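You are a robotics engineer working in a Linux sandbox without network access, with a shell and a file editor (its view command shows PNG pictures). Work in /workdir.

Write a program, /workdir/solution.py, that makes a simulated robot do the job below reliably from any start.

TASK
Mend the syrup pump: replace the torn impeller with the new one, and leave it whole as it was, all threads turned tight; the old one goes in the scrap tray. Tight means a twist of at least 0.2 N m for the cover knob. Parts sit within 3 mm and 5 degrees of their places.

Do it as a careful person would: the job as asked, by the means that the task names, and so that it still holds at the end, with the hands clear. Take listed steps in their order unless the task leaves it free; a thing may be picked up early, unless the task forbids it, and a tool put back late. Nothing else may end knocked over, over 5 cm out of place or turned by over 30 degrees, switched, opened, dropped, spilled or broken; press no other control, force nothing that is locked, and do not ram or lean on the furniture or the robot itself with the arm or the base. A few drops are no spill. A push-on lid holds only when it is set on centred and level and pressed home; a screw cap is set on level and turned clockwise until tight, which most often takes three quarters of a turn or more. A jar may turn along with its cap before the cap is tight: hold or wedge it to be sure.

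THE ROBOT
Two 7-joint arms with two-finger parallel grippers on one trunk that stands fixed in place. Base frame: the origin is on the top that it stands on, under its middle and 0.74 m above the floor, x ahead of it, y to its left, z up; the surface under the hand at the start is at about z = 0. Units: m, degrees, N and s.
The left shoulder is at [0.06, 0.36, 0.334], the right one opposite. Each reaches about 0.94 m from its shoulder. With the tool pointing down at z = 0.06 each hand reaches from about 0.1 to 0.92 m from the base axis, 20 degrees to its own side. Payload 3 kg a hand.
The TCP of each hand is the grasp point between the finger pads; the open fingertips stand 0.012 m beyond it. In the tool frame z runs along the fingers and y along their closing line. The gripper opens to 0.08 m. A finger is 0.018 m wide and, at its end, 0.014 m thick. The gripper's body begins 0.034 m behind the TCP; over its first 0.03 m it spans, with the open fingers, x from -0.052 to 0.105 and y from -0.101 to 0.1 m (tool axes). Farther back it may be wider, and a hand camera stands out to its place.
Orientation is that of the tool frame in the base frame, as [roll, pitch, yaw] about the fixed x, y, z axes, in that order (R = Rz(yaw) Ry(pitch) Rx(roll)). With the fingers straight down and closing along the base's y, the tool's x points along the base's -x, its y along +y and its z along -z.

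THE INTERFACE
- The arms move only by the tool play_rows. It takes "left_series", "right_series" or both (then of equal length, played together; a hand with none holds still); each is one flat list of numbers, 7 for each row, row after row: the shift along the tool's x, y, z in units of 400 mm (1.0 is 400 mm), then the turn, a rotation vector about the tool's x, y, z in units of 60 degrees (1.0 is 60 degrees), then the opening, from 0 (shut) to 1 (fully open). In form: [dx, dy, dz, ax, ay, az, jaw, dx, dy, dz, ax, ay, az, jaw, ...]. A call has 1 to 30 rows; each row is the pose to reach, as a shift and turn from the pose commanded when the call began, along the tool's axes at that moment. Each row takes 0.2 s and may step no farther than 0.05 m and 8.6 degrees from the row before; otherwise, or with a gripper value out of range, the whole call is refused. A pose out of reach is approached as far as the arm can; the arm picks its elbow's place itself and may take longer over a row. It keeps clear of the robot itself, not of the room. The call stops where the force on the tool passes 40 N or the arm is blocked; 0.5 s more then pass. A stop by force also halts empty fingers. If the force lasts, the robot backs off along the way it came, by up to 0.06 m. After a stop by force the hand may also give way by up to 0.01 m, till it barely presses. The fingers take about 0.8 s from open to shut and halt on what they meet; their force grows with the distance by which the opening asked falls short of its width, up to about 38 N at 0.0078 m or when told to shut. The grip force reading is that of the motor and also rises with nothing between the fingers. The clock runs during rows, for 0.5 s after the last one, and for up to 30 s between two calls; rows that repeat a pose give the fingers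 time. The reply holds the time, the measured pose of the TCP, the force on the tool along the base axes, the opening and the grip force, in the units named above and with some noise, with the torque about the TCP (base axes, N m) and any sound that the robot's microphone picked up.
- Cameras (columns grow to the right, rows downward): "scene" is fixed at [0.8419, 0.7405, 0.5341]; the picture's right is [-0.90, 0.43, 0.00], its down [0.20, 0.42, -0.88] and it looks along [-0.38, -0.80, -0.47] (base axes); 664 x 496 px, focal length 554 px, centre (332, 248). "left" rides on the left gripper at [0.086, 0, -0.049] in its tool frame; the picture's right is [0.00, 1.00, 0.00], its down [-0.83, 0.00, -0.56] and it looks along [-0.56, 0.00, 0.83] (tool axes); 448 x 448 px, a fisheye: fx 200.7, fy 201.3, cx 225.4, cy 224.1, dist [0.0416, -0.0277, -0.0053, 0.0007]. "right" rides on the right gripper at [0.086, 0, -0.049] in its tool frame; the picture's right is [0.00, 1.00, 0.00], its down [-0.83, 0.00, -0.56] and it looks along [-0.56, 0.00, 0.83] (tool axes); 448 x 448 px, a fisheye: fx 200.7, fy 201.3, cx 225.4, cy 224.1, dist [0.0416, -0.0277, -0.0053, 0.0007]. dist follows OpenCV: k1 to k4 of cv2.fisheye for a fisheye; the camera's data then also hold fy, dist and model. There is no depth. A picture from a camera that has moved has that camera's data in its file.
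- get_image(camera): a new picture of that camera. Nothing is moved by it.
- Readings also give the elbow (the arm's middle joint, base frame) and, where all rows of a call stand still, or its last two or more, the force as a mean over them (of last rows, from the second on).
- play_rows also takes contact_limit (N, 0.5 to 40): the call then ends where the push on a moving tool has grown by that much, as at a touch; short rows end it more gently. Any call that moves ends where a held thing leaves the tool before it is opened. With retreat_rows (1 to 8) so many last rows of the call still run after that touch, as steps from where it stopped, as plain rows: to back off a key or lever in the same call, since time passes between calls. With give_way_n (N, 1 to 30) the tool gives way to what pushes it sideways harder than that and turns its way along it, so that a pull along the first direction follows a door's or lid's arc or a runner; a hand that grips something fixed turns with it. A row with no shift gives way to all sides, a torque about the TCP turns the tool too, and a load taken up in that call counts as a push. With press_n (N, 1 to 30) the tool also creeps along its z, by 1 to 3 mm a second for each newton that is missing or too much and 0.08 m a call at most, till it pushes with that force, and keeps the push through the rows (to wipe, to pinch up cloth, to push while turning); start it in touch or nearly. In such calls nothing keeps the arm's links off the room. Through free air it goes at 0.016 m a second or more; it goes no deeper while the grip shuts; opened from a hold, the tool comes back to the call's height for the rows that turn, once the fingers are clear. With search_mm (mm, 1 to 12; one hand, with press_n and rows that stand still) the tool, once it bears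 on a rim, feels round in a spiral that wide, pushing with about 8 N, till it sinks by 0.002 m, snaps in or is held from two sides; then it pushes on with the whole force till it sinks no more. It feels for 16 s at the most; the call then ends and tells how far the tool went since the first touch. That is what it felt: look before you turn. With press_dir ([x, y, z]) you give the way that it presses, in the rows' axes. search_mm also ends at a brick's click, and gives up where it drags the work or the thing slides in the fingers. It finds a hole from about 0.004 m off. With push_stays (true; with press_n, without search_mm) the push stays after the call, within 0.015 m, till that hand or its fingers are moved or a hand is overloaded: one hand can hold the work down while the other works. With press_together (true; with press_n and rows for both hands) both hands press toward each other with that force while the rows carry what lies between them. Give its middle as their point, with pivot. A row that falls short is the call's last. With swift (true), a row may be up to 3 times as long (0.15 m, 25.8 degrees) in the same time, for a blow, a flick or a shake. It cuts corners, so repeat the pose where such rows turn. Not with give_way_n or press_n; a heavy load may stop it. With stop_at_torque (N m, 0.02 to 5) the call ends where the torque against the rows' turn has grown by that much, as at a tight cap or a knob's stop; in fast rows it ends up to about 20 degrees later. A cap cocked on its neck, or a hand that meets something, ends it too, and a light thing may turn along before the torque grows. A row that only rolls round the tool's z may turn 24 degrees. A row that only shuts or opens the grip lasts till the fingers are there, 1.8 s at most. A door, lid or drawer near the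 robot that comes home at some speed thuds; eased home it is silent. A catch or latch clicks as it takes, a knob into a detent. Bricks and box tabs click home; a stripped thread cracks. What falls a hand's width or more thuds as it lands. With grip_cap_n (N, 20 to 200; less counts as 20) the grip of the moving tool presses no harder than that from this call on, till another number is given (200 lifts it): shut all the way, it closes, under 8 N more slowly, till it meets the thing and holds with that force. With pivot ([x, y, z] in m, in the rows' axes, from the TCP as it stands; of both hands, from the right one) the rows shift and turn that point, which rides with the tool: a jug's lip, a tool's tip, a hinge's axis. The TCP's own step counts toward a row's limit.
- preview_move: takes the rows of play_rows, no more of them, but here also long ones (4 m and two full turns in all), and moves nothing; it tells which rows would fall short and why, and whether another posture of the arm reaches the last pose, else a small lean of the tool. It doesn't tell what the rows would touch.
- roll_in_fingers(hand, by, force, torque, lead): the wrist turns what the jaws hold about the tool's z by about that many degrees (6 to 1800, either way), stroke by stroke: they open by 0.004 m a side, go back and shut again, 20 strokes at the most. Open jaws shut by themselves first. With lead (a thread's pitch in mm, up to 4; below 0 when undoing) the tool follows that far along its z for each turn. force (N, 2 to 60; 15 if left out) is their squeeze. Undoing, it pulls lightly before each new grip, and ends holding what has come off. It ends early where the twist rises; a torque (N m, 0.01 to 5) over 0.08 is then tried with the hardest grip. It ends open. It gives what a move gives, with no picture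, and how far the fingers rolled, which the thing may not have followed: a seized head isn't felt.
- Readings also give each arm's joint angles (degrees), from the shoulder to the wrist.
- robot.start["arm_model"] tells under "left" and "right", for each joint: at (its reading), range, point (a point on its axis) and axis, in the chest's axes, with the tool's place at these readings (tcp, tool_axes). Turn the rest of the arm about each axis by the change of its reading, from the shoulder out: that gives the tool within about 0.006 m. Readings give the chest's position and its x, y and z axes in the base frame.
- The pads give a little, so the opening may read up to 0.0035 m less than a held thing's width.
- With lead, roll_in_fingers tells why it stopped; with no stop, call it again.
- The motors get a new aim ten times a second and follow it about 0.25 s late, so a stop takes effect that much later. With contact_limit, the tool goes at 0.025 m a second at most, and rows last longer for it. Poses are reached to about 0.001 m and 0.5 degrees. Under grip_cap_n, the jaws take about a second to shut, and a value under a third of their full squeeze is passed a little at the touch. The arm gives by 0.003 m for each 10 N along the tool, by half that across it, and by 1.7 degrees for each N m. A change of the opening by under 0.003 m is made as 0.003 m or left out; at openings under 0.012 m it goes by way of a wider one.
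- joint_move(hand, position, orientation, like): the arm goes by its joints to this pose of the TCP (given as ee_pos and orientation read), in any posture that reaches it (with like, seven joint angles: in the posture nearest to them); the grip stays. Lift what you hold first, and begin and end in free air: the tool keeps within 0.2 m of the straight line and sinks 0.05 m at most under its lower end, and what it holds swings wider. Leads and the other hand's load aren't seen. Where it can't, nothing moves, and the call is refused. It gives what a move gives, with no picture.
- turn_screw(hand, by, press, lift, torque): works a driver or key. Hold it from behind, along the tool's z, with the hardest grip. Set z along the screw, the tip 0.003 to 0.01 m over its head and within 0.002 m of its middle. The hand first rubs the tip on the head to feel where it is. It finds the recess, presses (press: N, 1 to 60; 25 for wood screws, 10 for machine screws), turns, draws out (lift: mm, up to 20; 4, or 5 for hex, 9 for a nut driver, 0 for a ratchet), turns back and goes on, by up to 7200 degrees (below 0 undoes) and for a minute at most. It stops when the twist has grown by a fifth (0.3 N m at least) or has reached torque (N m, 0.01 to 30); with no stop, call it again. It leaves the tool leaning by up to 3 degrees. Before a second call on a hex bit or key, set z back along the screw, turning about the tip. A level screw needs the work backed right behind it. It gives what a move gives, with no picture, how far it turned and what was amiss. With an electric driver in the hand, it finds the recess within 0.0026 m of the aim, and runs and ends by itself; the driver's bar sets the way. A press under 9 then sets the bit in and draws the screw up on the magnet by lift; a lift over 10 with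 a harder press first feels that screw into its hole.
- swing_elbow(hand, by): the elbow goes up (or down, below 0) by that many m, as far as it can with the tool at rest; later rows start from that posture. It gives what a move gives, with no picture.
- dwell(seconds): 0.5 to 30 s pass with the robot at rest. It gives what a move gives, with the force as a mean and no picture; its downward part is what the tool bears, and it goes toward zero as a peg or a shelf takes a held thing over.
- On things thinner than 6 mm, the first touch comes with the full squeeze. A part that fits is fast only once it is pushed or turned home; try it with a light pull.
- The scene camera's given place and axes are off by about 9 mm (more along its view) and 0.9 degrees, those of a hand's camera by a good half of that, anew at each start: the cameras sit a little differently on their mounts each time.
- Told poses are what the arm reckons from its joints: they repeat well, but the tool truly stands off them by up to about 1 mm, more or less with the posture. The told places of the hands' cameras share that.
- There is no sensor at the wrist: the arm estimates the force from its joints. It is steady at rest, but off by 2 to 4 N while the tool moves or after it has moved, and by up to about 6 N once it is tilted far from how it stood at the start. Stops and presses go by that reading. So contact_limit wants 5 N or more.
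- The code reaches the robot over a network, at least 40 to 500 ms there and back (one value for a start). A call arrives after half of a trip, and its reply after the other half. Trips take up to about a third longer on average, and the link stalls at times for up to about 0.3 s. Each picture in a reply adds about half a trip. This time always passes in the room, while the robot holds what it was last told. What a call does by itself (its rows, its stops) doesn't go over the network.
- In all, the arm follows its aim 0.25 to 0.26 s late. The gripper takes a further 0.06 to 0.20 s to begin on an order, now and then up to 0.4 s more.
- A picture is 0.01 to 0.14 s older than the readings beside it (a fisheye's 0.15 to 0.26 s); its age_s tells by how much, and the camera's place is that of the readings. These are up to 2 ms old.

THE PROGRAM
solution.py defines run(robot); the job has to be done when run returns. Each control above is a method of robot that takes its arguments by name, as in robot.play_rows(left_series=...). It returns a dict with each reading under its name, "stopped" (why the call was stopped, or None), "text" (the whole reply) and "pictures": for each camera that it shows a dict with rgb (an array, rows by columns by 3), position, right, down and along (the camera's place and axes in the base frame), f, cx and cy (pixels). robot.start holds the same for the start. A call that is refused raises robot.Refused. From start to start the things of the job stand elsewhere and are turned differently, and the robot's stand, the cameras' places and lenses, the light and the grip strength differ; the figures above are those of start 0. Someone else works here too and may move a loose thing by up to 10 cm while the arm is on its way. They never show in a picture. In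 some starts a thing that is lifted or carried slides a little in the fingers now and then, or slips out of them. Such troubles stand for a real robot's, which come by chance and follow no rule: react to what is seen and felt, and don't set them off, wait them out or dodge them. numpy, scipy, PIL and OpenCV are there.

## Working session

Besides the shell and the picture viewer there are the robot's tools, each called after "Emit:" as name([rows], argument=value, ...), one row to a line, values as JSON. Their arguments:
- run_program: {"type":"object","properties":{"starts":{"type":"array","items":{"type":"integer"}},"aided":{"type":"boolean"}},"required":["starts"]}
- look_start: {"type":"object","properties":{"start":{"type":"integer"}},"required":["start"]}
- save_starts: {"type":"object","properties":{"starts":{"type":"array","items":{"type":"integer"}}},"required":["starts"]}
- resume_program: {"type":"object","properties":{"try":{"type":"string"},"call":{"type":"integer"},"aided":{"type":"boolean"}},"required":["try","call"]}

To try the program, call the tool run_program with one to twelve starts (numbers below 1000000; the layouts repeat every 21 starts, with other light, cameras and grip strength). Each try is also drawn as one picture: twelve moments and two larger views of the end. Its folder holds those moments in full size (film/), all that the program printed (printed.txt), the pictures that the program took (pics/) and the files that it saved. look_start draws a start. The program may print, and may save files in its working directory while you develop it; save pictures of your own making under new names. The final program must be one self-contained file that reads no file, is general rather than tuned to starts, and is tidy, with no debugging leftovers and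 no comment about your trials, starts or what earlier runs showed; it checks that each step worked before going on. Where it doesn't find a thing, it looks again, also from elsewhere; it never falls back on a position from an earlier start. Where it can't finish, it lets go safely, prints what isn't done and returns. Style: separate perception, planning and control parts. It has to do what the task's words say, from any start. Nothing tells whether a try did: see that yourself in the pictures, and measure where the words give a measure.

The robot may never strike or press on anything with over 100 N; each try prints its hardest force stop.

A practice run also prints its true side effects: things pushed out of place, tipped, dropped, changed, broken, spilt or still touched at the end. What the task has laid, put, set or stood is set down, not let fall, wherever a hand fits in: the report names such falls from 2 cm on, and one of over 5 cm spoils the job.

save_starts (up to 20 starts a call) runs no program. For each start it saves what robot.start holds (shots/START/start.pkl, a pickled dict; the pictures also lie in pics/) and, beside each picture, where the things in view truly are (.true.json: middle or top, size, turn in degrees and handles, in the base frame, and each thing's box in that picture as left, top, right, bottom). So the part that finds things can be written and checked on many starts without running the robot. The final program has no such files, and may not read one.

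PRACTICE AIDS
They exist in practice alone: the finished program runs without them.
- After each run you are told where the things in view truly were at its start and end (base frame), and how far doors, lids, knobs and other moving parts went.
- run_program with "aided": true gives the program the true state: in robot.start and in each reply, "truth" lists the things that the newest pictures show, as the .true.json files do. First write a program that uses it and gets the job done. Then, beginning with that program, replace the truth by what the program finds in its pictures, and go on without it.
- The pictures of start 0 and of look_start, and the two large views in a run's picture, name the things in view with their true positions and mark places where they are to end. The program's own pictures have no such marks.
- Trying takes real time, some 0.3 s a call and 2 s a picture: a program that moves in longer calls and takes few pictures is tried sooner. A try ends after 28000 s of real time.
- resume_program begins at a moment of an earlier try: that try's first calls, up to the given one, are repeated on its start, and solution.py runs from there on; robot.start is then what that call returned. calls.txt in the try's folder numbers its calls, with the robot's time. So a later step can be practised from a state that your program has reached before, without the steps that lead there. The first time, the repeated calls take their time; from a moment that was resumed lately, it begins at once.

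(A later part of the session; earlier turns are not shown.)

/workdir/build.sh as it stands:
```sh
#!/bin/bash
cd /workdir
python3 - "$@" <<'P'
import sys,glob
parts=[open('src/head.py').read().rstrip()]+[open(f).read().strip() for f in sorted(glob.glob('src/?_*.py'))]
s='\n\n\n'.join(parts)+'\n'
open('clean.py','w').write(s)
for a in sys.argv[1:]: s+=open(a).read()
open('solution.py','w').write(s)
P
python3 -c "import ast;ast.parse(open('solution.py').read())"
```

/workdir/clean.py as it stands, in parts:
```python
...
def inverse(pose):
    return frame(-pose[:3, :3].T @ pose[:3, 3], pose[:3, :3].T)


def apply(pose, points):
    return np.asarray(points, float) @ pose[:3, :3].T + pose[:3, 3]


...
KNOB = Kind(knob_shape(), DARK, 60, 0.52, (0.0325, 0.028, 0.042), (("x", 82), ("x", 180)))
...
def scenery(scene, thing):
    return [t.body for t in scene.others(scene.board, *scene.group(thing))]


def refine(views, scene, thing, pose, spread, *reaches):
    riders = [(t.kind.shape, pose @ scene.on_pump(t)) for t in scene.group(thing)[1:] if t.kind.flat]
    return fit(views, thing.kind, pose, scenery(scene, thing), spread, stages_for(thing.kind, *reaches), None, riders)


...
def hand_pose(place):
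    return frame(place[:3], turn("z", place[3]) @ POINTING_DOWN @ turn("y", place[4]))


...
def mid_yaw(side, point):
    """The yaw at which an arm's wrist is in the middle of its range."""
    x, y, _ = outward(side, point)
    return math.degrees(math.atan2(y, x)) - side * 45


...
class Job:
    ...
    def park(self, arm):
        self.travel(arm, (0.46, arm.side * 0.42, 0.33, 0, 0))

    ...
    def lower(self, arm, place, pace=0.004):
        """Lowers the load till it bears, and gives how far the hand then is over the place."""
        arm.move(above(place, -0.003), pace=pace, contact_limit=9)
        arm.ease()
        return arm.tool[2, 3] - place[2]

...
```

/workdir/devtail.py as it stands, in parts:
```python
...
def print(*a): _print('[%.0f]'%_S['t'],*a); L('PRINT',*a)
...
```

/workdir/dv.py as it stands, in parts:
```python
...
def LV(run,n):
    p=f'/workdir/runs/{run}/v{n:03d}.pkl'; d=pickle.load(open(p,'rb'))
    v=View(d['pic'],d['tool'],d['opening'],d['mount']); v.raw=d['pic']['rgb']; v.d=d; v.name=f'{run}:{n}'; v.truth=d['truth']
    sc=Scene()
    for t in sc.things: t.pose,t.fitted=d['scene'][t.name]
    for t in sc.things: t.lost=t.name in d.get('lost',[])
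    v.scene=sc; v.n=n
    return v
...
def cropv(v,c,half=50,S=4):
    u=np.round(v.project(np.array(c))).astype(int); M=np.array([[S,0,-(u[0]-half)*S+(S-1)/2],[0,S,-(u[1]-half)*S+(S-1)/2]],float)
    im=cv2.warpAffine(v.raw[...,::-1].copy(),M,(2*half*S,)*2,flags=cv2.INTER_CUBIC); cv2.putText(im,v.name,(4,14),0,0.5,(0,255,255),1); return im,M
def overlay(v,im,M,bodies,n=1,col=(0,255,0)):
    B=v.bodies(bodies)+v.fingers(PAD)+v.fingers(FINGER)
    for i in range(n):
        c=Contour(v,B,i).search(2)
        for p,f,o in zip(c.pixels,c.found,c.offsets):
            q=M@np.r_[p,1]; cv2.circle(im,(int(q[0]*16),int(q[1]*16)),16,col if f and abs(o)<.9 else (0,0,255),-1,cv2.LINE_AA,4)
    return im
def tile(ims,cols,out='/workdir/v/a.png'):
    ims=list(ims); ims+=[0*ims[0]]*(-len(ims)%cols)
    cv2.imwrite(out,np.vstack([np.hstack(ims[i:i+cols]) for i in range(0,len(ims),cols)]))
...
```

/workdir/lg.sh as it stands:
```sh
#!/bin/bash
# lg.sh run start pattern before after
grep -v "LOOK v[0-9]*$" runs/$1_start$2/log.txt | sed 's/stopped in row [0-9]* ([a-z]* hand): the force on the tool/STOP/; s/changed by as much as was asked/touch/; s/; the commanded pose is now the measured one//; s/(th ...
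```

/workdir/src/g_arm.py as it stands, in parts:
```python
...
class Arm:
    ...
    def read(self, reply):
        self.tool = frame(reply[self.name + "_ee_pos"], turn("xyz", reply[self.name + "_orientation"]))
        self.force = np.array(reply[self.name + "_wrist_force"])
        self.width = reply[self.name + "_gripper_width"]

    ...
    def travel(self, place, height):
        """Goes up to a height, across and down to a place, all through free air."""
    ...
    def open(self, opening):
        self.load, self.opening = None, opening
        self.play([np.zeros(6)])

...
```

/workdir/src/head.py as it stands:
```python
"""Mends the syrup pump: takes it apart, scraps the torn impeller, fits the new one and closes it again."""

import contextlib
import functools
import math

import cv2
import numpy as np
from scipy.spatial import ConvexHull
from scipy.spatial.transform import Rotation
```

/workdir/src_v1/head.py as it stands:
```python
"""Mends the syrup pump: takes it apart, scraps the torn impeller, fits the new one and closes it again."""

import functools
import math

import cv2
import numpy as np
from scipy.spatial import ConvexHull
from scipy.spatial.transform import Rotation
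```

View /workdir/v/a.png

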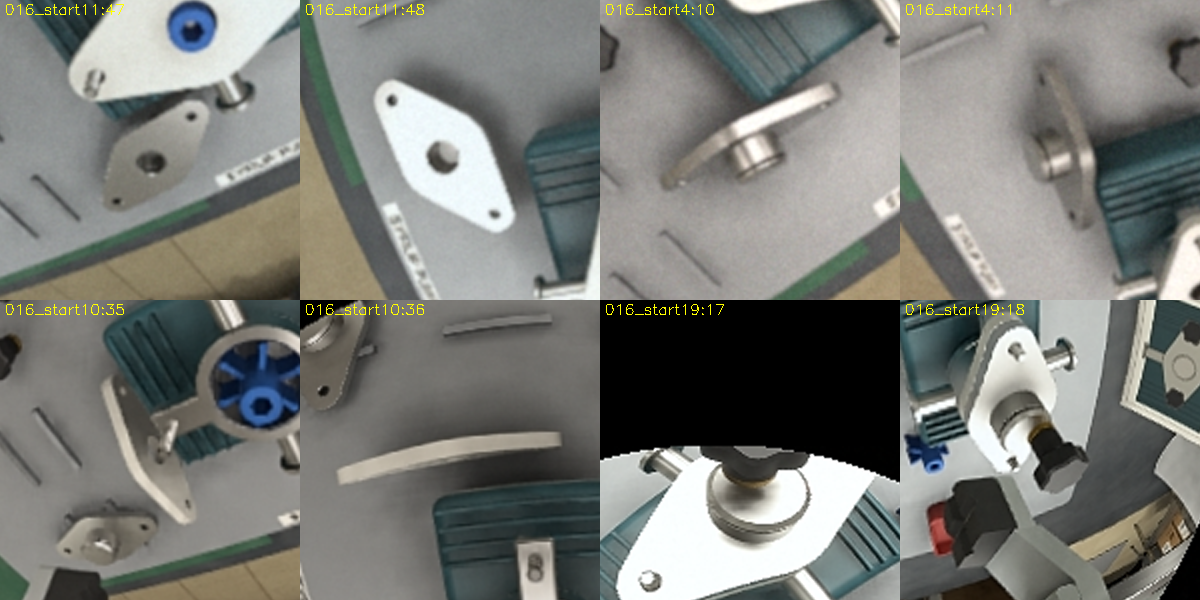

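```bash
cd /workdir
for s in 30 7; do grep -E "find_near.*knob|find_lost|LAY_DOWN|find_in_hand.*knob" runs/016_start$s/log.txt | sed 's/^ *//; s/truetilt/tt/' | cut -c1-150 | sed -n 1,14p; echo; done; grep -E "find_|LAY_DOWN|SCREW|SEARCH|FETCH|PRINT" runs/016_start30/log.txt | sed -n '/DEVDROP left/,$p' | head -0; ./lg.sh 016 30 "DEVDROP left" 0 260 1 | grep -E "find_|LAY_DOWN|SCREW|PRINT|cap|STOP" | cut -c1-140 | head -40
```

```text
LAY_DOWN right right knob
find_lost v006 right knob e0.76 c1.00 s1.00 (472.6 -110.9 16.1 y-5.4 l78.6) ERR [0.2, 0.5, -0.7] yaw -10.4 tt 76 13.7s
find_near v009 right knob NONE 0.1s
find_lost v010 right knob e0.80 c1.00 s1.00 (473.0 -111.1 15.9 y-8.6 l78.1) ERR [-0.4, 0.4, -0.8] yaw -13.6 tt 76 13.3s
find_near v013 right knob NONE 0.1s
find_lost v014 right knob e0.79 c1.00 s1.00 (472.2 -110.7 16.2 y-4.8 l78.4) ERR [0.1, 0.6, -0.6] yaw -9.8 tt 76 13.8s
find_near v017 right knob NONE 0.1s
find_lost v018 right knob e0.79 c1.00 s1.00 (473.2 -111.2 16.1 y-8.4 l78.7) ERR [-0.2, 0.3, -0.7] yaw -13.4 tt 76 13.6s
LAY_DOWN right right knob
find_in_hand v021 right knob e0.55 c1.00 s0.88 (449.7 -142.4 29.4 y-39.9 l12.9) ERR [-2.5, -1.2, 1.0] yaw 6.1 tt 1 0.4s change [ 0.6 -6.1 -0.9] lean 5
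LAY_DOWN right left knob
find_in_hand v023 left knob e0.81 c1.00 s0.87 (415.6 -99.4 27.5 y179.1 l0.9) ERR [0.4, -0.5, 0.5] yaw 0.1 tt 1 0.4s change [ 0.6 -0.   0.2] lean 0.2
LAY_DOWN right cover
find_lost v025 cover e0.84 c1.00 s0.98 (586.4 -82.0 7.9 y34.4 l0.6) ERR [0.3, -0.1, -0.1] yaw -0.6 tt 0 18.6s

LAY_DOWN right right knob
find_lost v006 right knob e0.84 c0.99 s1.00 (418.7 -165.2 8.7 y27.8 l0.4) ERR [0.7, 0.7, 0.7] yaw 0.8 tt 0 3.2s
find_near v009 right knob e0.78 c0.93 s1.00 (418.9 -165.1 8.0 y87.0 l0.0) ERR [0.9, 0.9, -0.0] yaw -0.0 tt 0 0.1s
LAY_DOWN right right knob
find_lost v010 right knob e0.85 c1.00 s1.00 (408.0 -184.7 8.7 y5.1 l0.2) ERR [0.1, 0.3, 0.7] yaw -0.9 tt 0 3.1s
find_near v013 right knob e0.84 c0.92 s1.00 (408.1 -184.9 8.0 y65.6 l0.0) ERR [0.1, 0.1, -0.0] yaw -0.4 tt 0 0.1s
LAY_DOWN right right knob
find_in_hand v014 right knob e0.76 c1.00 s0.87 (405.6 -190.5 28.3 y60.0 l0.4) ERR [0.6, -0.4, 0.3] yaw -1.0 tt 0 0.3s change [ 0.4 -0.1 -0.4] lean 0.2
LAY_DOWN right left knob
find_lost v016 left knob e0.74 c1.00 s0.92 (405.4 -66.9 17.0 y-15.0 l78.4) ERR [0.4, -0.1, 0.3] yaw -26.0 tt 77 13.7s
find_near v019 left knob NONE 0.1s
find_lost v020 left knob e0.76 c1.00 s1.00 (405.1 -66.5 17.1 y-13.8 l79.4) ERR [0.4, 0.2, 0.1] yaw -24.8 tt 77 14.5s
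find_lost v023 left knob e0.77 c1.00 s1.00 (404.8 -66.9 16.8 y-13.6 l79.0) ERR [0.2, -0.2, -0.2] yaw -24.6 tt 77 16.1s
find_near v026 left knob NONE 0.1s

PRINT Setback: the left knob slipped out of the fingers.
find_lost v066 left knob e0.82 c1.00 s1.00 (412.8 -98.1 8.2 y-0.9 l0.6) ERR [-0.1, -0.0, 0.2] yaw 0.1 tt 0 2.8s
find_near v069 left knob NONE 0.1s
find_lost v070 left knob e0.86 c1.00 s1.00 (475.5 -97.2 39.7 y0.9 l179.8) ERR [0.4, -0.2, -0.3] yaw -1.1 tt 180 14.8s
find_near v073 left knob e0.70 c1.00 s1.00 (475.5 -96.9 39.7 y-177.0 l179.8) ERR [0.5, 0.0, -0.3] yaw 1.0 tt 180 0.1s
#398 954.9 r {'cap': 200} (475.0 -96.9 22.3 y41.1 t-11.9) F [0.0, 1.1, 0.2] w 0.0257 40.1  
SCREW_ON right left knob
LAY_DOWN right left knob
find_in_hand v074 left knob e0.77 c1.00 s0.87 (464.2 -226.1 57.6 y57.0 l124.8) ERR [0.1, 0.0, -0.5] yaw 29.0 tt 125 0.4s change [ 0.2 -0.1 -
find_near v075 left knob NONE 0.1s
find_lost v076 left knob e0.79 c1.00 s1.00 (453.5 -199.3 39.4 y16.2 l179.9) ERR [0.5, -0.2, -0.6] yaw 1.2 tt 180 4.3s
find_near v079 left knob e0.82 c1.00 s1.00 (453.6 -199.1 39.4 y75.3 l179.9) ERR [0.5, -0.1, -0.6] yaw 0.3 tt 180 0.1s
#421 1009.8 r {'cap': 200} (453.9 -199.4 24.2 y75.4 t-0.1) F [1.6, 1.6, -0.5] w 0.0262 39.7  
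LAY_DOWN right left knob
find_in_hand v080 left knob e0.72 c1.00 s0.89 (454.2 -207.8 61.6 y-60.3 l138.9) ERR [-0.1, -0.6, -0.5] yaw -0.3 tt 138 0.3s change [ 0.2 -0.
#428 1030.0 r {'cl': 9} (456.8 -229.5 27.6 y-60.1 t-22.9) F [0.3, 1.6, 2.1] w 0.0262 40.1 STOP touch; the commanded pose now lies on the row
find_near v081 left knob NONE 0.1s
find_lost v082 left knob e0.77 c1.00 s1.00 (460.5 -235.4 39.4 y-0.3 l179.8) ERR [0.5, -0.4, -0.6] yaw -0.3 tt 180 4.5s
find_near v085 left knob e0.77 c1.00 s1.00 (460.3 -235.0 39.4 y-60.3 l179.8) ERR [0.3, 0.0, -0.6] yaw -0.3 tt 180 0.1s
#445 1069.8 r {'cap': 200} (460.7 -235.4 23.0 y67.3 t-23.9) F [-0.6, 0.0, -0.4] w 0.0259 40.1  
LAY_DOWN right left knob
find_in_hand v086 left knob e0.68 c1.00 s0.95 (440.6 -223.8 54.5 y179.3 l115.5) ERR [0.2, -0.0, -0.4] yaw -18.7 tt 116 0.3s change [-0.3 -0.
#451 1084.8 r {'cl': 9} (435.1 -208.3 25.5 y-71.1 t40.0) F [-0.2, 2.2, 0.4] w 0.0259 40.2 STOP touch; the commanded pose now lies on the row
find_near v087 left knob NONE 0.1s
find_lost v088 left knob e0.78 c1.00 s1.00 (449.2 -235.3 16.1 y-156.1 l80.9) ERR [0.8, -0.8, -1.3] yaw -17.1 tt 77 4.1s
find_near v091 left knob NONE 0.1s
find_lost v092 left knob e0.78 c1.00 s1.00 (448.3 -235.0 16.1 y-158.5 l79.4) ERR [0.6, -0.3, -1.0] yaw -19.5 tt 77 3.7s
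find_near v095 left knob NONE 0.1s
find_lost v096 left knob e0.79 c1.00 s1.00 (449.0 -234.8 16.4 y-155.8 l79.5) ERR [0.5, -0.6, -0.7] yaw -16.8 tt 77 3.9s
#484 1175.9 r {'cap': 200} (437.3 -208.9 21.8 y-65.1 t-0.1) F [1.5, 1.4, -1.3] w 0.0259 39.8  
LAY_DOWN right left knob
find_in_hand v099 left knob NONE 0.4s
#490 1187.6 r {'cl': 9} (441.0 -208.7 37.3 y-58.1 t53.1) F [0.2, 2.0, -0.6] w 0.0259 40.3 STOP touch; the commanded pose now lies on the row
find_near v100 left knob NONE 0.1s
find_lost v101 left knob e0.77 c1.00 s1.00 (449.9 -214.4 15.8 y-160.8 l78.3) ERR [0.7, -0.6, -1.0] yaw -27.8 tt 76 3.9s
find_near v104 left knob NONE 0.1s
find_lost v105 left knob e0.76 c1.00 s1.00 (449.8 -214.6 16.3 y-160.6 l78.3) ERR [0.7, -0.8, -0.5] yaw -27.6 tt 76 3.9s
find_near v108 left knob NONE 0.1s
find_lost v109 left knob e0.77 c1.00 s1.00 (449.8 -214.7 16.2 y-160.9 l79.1) ERR [0.7, -0.9, -0.8] yaw -27.9 tt 76 3.9s
#524 1281.8 r {'cap': 200} (440.0 -187.1 22.1 y-70.9 t-7.9) F [-0.7, 1.6, 0.2] w 0.0257 40.3  
```

```bash
cd /workdir; ./lg.sh 016 30 "find_lost v066" 1 4 1 | cut -c1-170; grep -h "passed its limit" runs/016_start{30,19}/log.txt | cut -c1-150; cat > /tmp/a.py <<'E'
exec(open('/workdir/dv.py').read())
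ims=[]
for run,n,name in (('016_start30',9,'right knob'),('016_start30',91,'left knob'),('016_start7',19,'left knob'),('016_start30',69,'left knob')):
    v=LV(run,n); sc=v.scene; k=[t for t in sc.things if t.name==name][0]
    im,M=cropv(v,apply(k.pose,KNOB.middle),50 if n!=69 else 150,3 if n!=69 else 1); ims.append(overlay(v,im,M,[k.body]+scenery(sc,k)))
    for sp in ((0.003,0.003,0,0,0,6),(0.003,0.003,0.002,4,4,6)):
        s=refine([v],sc,k,k.pose,sp,5,3); print(n,round(s.edges,2),round(s.colour,2),round(s.seen,2))
tile(ims,4)
E
python3 /tmp/a.py
```

```text
#382 903.4 r  (437.4 -66.7 210.5 y193.0 t0.2) F [-0.8, 0.4, 0.0] w 0.0797 0.1  
find_lost v066 left knob e0.82 c1.00 s1.00 (412.8 -98.1 8.2 y-0.9 l0.6) ERR [-0.1, -0.0, 0.2] yaw 0.1 tt 0 2.8s
#384 909.9 r  (412.9 -97.9 80.7 y179.1 t-0.0) F [-1.1, -0.2, -0.2] w 0.0416 0.1  
find_near v069 left knob NONE 0.1s
SEARCH right left knob
#386 915.4 r  (416.8 -97.7 189.9 y45.2 t0.1) F [-1.1, 1.2, 1.6] w 0.0797 0.0  
  #319 778.3 l rows5 {'contact_limit': 9} (456.0 161.3 41.5 y-60.8 t-0.3) F [-0.9, 0.8, -2.5] Tz 0.0 w 0.0124 39.5 stopped in row 5 (left hand): the f
  #423 1307.5 l rows5 {'contact_limit': 9} (405.0 110.2 41.9 y-90.2 t-0.2) F [-0.1, 0.9, 2.9] Tz 0.1 w 0.0124 37.3 stopped in row 5 (left hand): the f
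9 0.44 1.0 1.0
9 0.44 1.0 1.0
91 0.37 1.0 1.0
91 0.41 1.0 1.0
19 0.41 1.0 0.92
19 0.4 1.0 0.91
69 0.05 0.0 1.0
69 0.05 0.0 1.0
```

View /workdir/v/a.png

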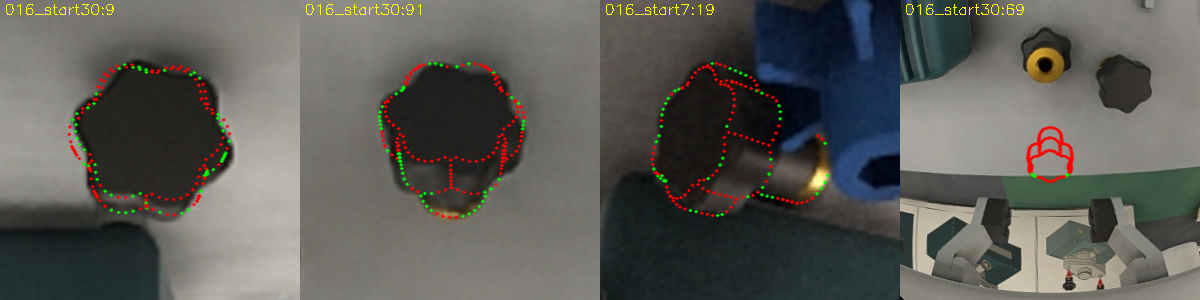

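```bash
cd /workdir
cat > devreach.py <<'E'

def run(robot):
    f=open('reach.txt','w'); job=Job(robot); job.park(job.left); job.park(job.right); first=True
    for arm,spots in ((job.right,((0.41,-0.1),(0.41,-0.26),(0.52,-0.3),(0.62,-0.12),(0.45,0.08))),(job.left,((0.41,0.12),(0.6,0.15)))):
        for x,y in spots:
            mid=mid_yaw(arm.side,(x,y)); arm.travel((x,y,0.25,mid,0),0.25); f.write(f'{arm.name} {x} {y} mid {mid:.0f}\n')
            for tilt in (-30,25,40,55):
                line=''
                for off in range(-150,151,30):
                    pl=[(x,y,0.19,mid+off/2,tilt/2),(x,y,0.19,mid+off,tilt),(x,y,0.11,mid+off,tilt),(x,y,0.03,mid+off,tilt)]
                    ch=[inverse(arm.aim)@hand_pose(np.array(p)) for p in pl]
                    rows=[float(v) for c in ch for v in (*(c[:3,3]/0.4),*(Rotation.from_matrix(c[:3,:3]).as_rotvec(degrees=True)/60),1)]
                    r=robot.preview_move(**{arm.name+'_series':rows}); t=r['text']
                    if first: f.write(t+'\n'+str(list(r))+'\n'); first=False
                    import re
                    bad=sorted(set(re.findall(r'row (\d)',t))) if 'short' in t and 'no row' not in t.lower() else []
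                    line+='%5s'%(''.join(bad) or '.')
                    if bad and not hasattr(job,'ex'): job.ex=1; f.write(t+'\n')
                f.write('%4d %s\n'%(tilt,line)); f.flush()
        job.park(arm)
    print([j['range'] for j in robot.start['arm_model']['right']['joints']] if 'joints' in robot.start['arm_model']['right'] else robot.start['arm_model']['right'])
E
./build.sh devreach.py
```

```text
(no output)
```

Emit:
run_program(starts=[0], aided=true)

```text
start 0: the program ran to its end; ended at 40 s after 319 calls; force stops 0; side effects: none; picture: runs/017_start0/film.png
truly, at the start (base frame, m): new impeller middle [0.418, 0.157, 0.026], turned 37.0 degrees; wear plate middle [0.525, 0.02, 0.096], turned 90.0 degrees; pump cover middle [0.525, 0.02, 0.113], turned 90.0 degrees; cover knob middle [0.525, -0.026, 0.124], turned 90.0 degrees; cover knob middle [0.525, 0.066, 0.124], turned 90.0 degrees; scrap tray top [0.535, 0.3, 0.012], turned 90.0 degrees; scrap tray middle [0.535, 0.3, 0.02], turned 90.0 degrees; stapler arm middle [0.34, 0.659, 0.201], turned to -0.0 degrees (shut 0.0, open 9.0); stapler middle [0.34, 0.66, 0.176], turned -100.0 degrees; tape dispenser middle [0.55, 0.65, 0.196], turned -90.0 degrees; syrup pump middle [0.525, 0.02, 0.062], turned 90.0 degrees; syrup pump board middle [0.535, 0.02, 0.008], turned 90.0 degrees; syrup pump leaflet middle [0.179, 0.063, 0.133], turned 90.0 degrees
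truly, at the end (base frame, m): new impeller middle [0.418, 0.157, 0.026], turned 37.0 degrees; wear plate middle [0.525, 0.02, 0.096], turned 90.0 degrees; pump cover middle [0.525, 0.02, 0.113], turned 90.0 degrees; cover knob middle [0.525, -0.026, 0.124], turned 90.0 degrees; cover knob middle [0.525, 0.066, 0.124], turned 90.0 degrees; scrap tray top [0.535, 0.3, 0.012], turned 90.0 degrees; tape dispenser middle [0.55, 0.65, 0.196], turned -90.0 degrees; stapler arm middle [0.34, 0.659, 0.201], turned to -0.0 degrees (shut 0.0, open 9.0); stapler middle [0.34, 0.66, 0.176], turned -100.0 degrees; scrap tray middle [0.535, 0.3, 0.02], turned 90.0 degrees; cheesecloth middle [0.27, -0.409, 0.028], its own corners [[0.286, -0.39, 0.009], [0.327, -0.301, 0.005], [0.294, -0.473, 0.03], [0.23, -0.557, 0.001]], 21% lying open
truly, parts that move: stapler arm turns from 0 (shut) to 9 (open) degrees: -0 at the start, -0 to -0 on the way, -0 at the end
{'at': [13.28, 7.34, 5.33, 102.29, -0.71, 70.41, 18.8], 'range': [[-164.0, 164.0], [-99.0, 99.0], [-164.0, 164.0], [6.0, 174.0], [-164.0, 164.0], [-33.0, 179.0], [-209.0, 119.0]], 'point': [[0.06, -0.36, 0.0], [0.06, -0.36, 0.0], [0.0993, -0.3507, 0.3134], [0.1768, -0.3246, 0.3029], [0.5458, -0.2, 0.2518], [0.5458, -0.2, 0.2518], [0.6291, -0.1716, 0.1448]], 'axis': [[0.0, 0.0, 1.0], [-0.2297, 0.9733, 0.0], [0.1244, 0.0294, 0.9918], [-0.3183, 0.9479, 0.0119], [0.8918, 0.3037, -0.3355], [-0.3223, 0.9467, 0.0003], [-0.0002, 0.0002, -1.0]], 'slides': [False, False, False, False, False, False, False], 'tcp': [0.6291, -0.1716, 0.0448], 'tool_axes': [[-1.0, 0.0001, 0.0002], [0.0001, 1.0, 0.0002], [-0.0002, 0.0002, -1.0]]}
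```

```bash
cd /workdir; cat runs/017_start0/reach.txt | cut -c1-400
```

```text
right 0.41 -0.1 mid 82
every row is in reach
['stopped', 'text', 'every row is in reach', 'truth', 'pictures']
 -30     .    .    .    .    .    .    .    .    .    .    .
  25     .    .    .    .    .    .    .    .    .    .    .
  40     .    .    .    .    .    .    .    .    .    .    .
right hand would fall short: row 4 (row 4: joint 2, 5 at its end (1 is at the shoulder); short by 0.021 m and 1.0 degrees; another posture of the arm reaches the last pose)
  55     .    .    .    .    .    .    .    .    .    .    4
right 0.41 -0.26 mid 61
 -30     .    .    .    .    .    .    .    .    .    .    .
  25     .    .    .    .    .    .    .    .    .    .    4
  40     .    .    .    .    .    .    .    .    .    .    .
  55     .    .    .    .    .    .    .    .    .    .    2
right 0.52 -0.3 mid 52
 -30     .    .    .    .    .    .    .    .    .    .    .
  25     .    .    .    .    .    .    .    .    .    .    .
  40     .    .    .    .    .    .    .    .    .    .    .
  55     .    .    .    .    .    .    .    .    .    .    4
right 0.62 -0.12 mid 68
 -30     .    .    .    .    .    .    .    .    .    .    .
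  25     .    .    .    .    .    .    .    .    .    .    .
  40     .    .    .    .    .    .    .    .    .    .    .
  55     .    .    .    3    3    .    .    .    .    .    .
right 0.45 0.08 mid 93
 -30     .    .    .    .    .    .    .    .    .    .    .
  25     .    .    .    .    .    .    .    .    .    .    .
  40     .    .    .    .    .    .    .    .    .    .    .
  55     .    .    .    .    .    .    .    .    .    .    .
left 0.41 0.12 mid -79
 -30     .    .    .    .    .    .    .    .    .    .    .
  25     .    .    .    .    .    .    .    .    .    .    .
  40     .    .    .    .    .    .    .    .    .    .    .
  55     4    .    .    .    .    .    .    .    .    .    .
left 0.6 0.15 mid -66
 -30     .    .    .    .    .    .    .    .    .    .    .
  25     .    .    .    .    .    .    .    .    .    .    .
  40     .    .    .    .    .    .    .    .    .    .    .
  55     .    .    .    .    .    .    .    .    .    .    .
```

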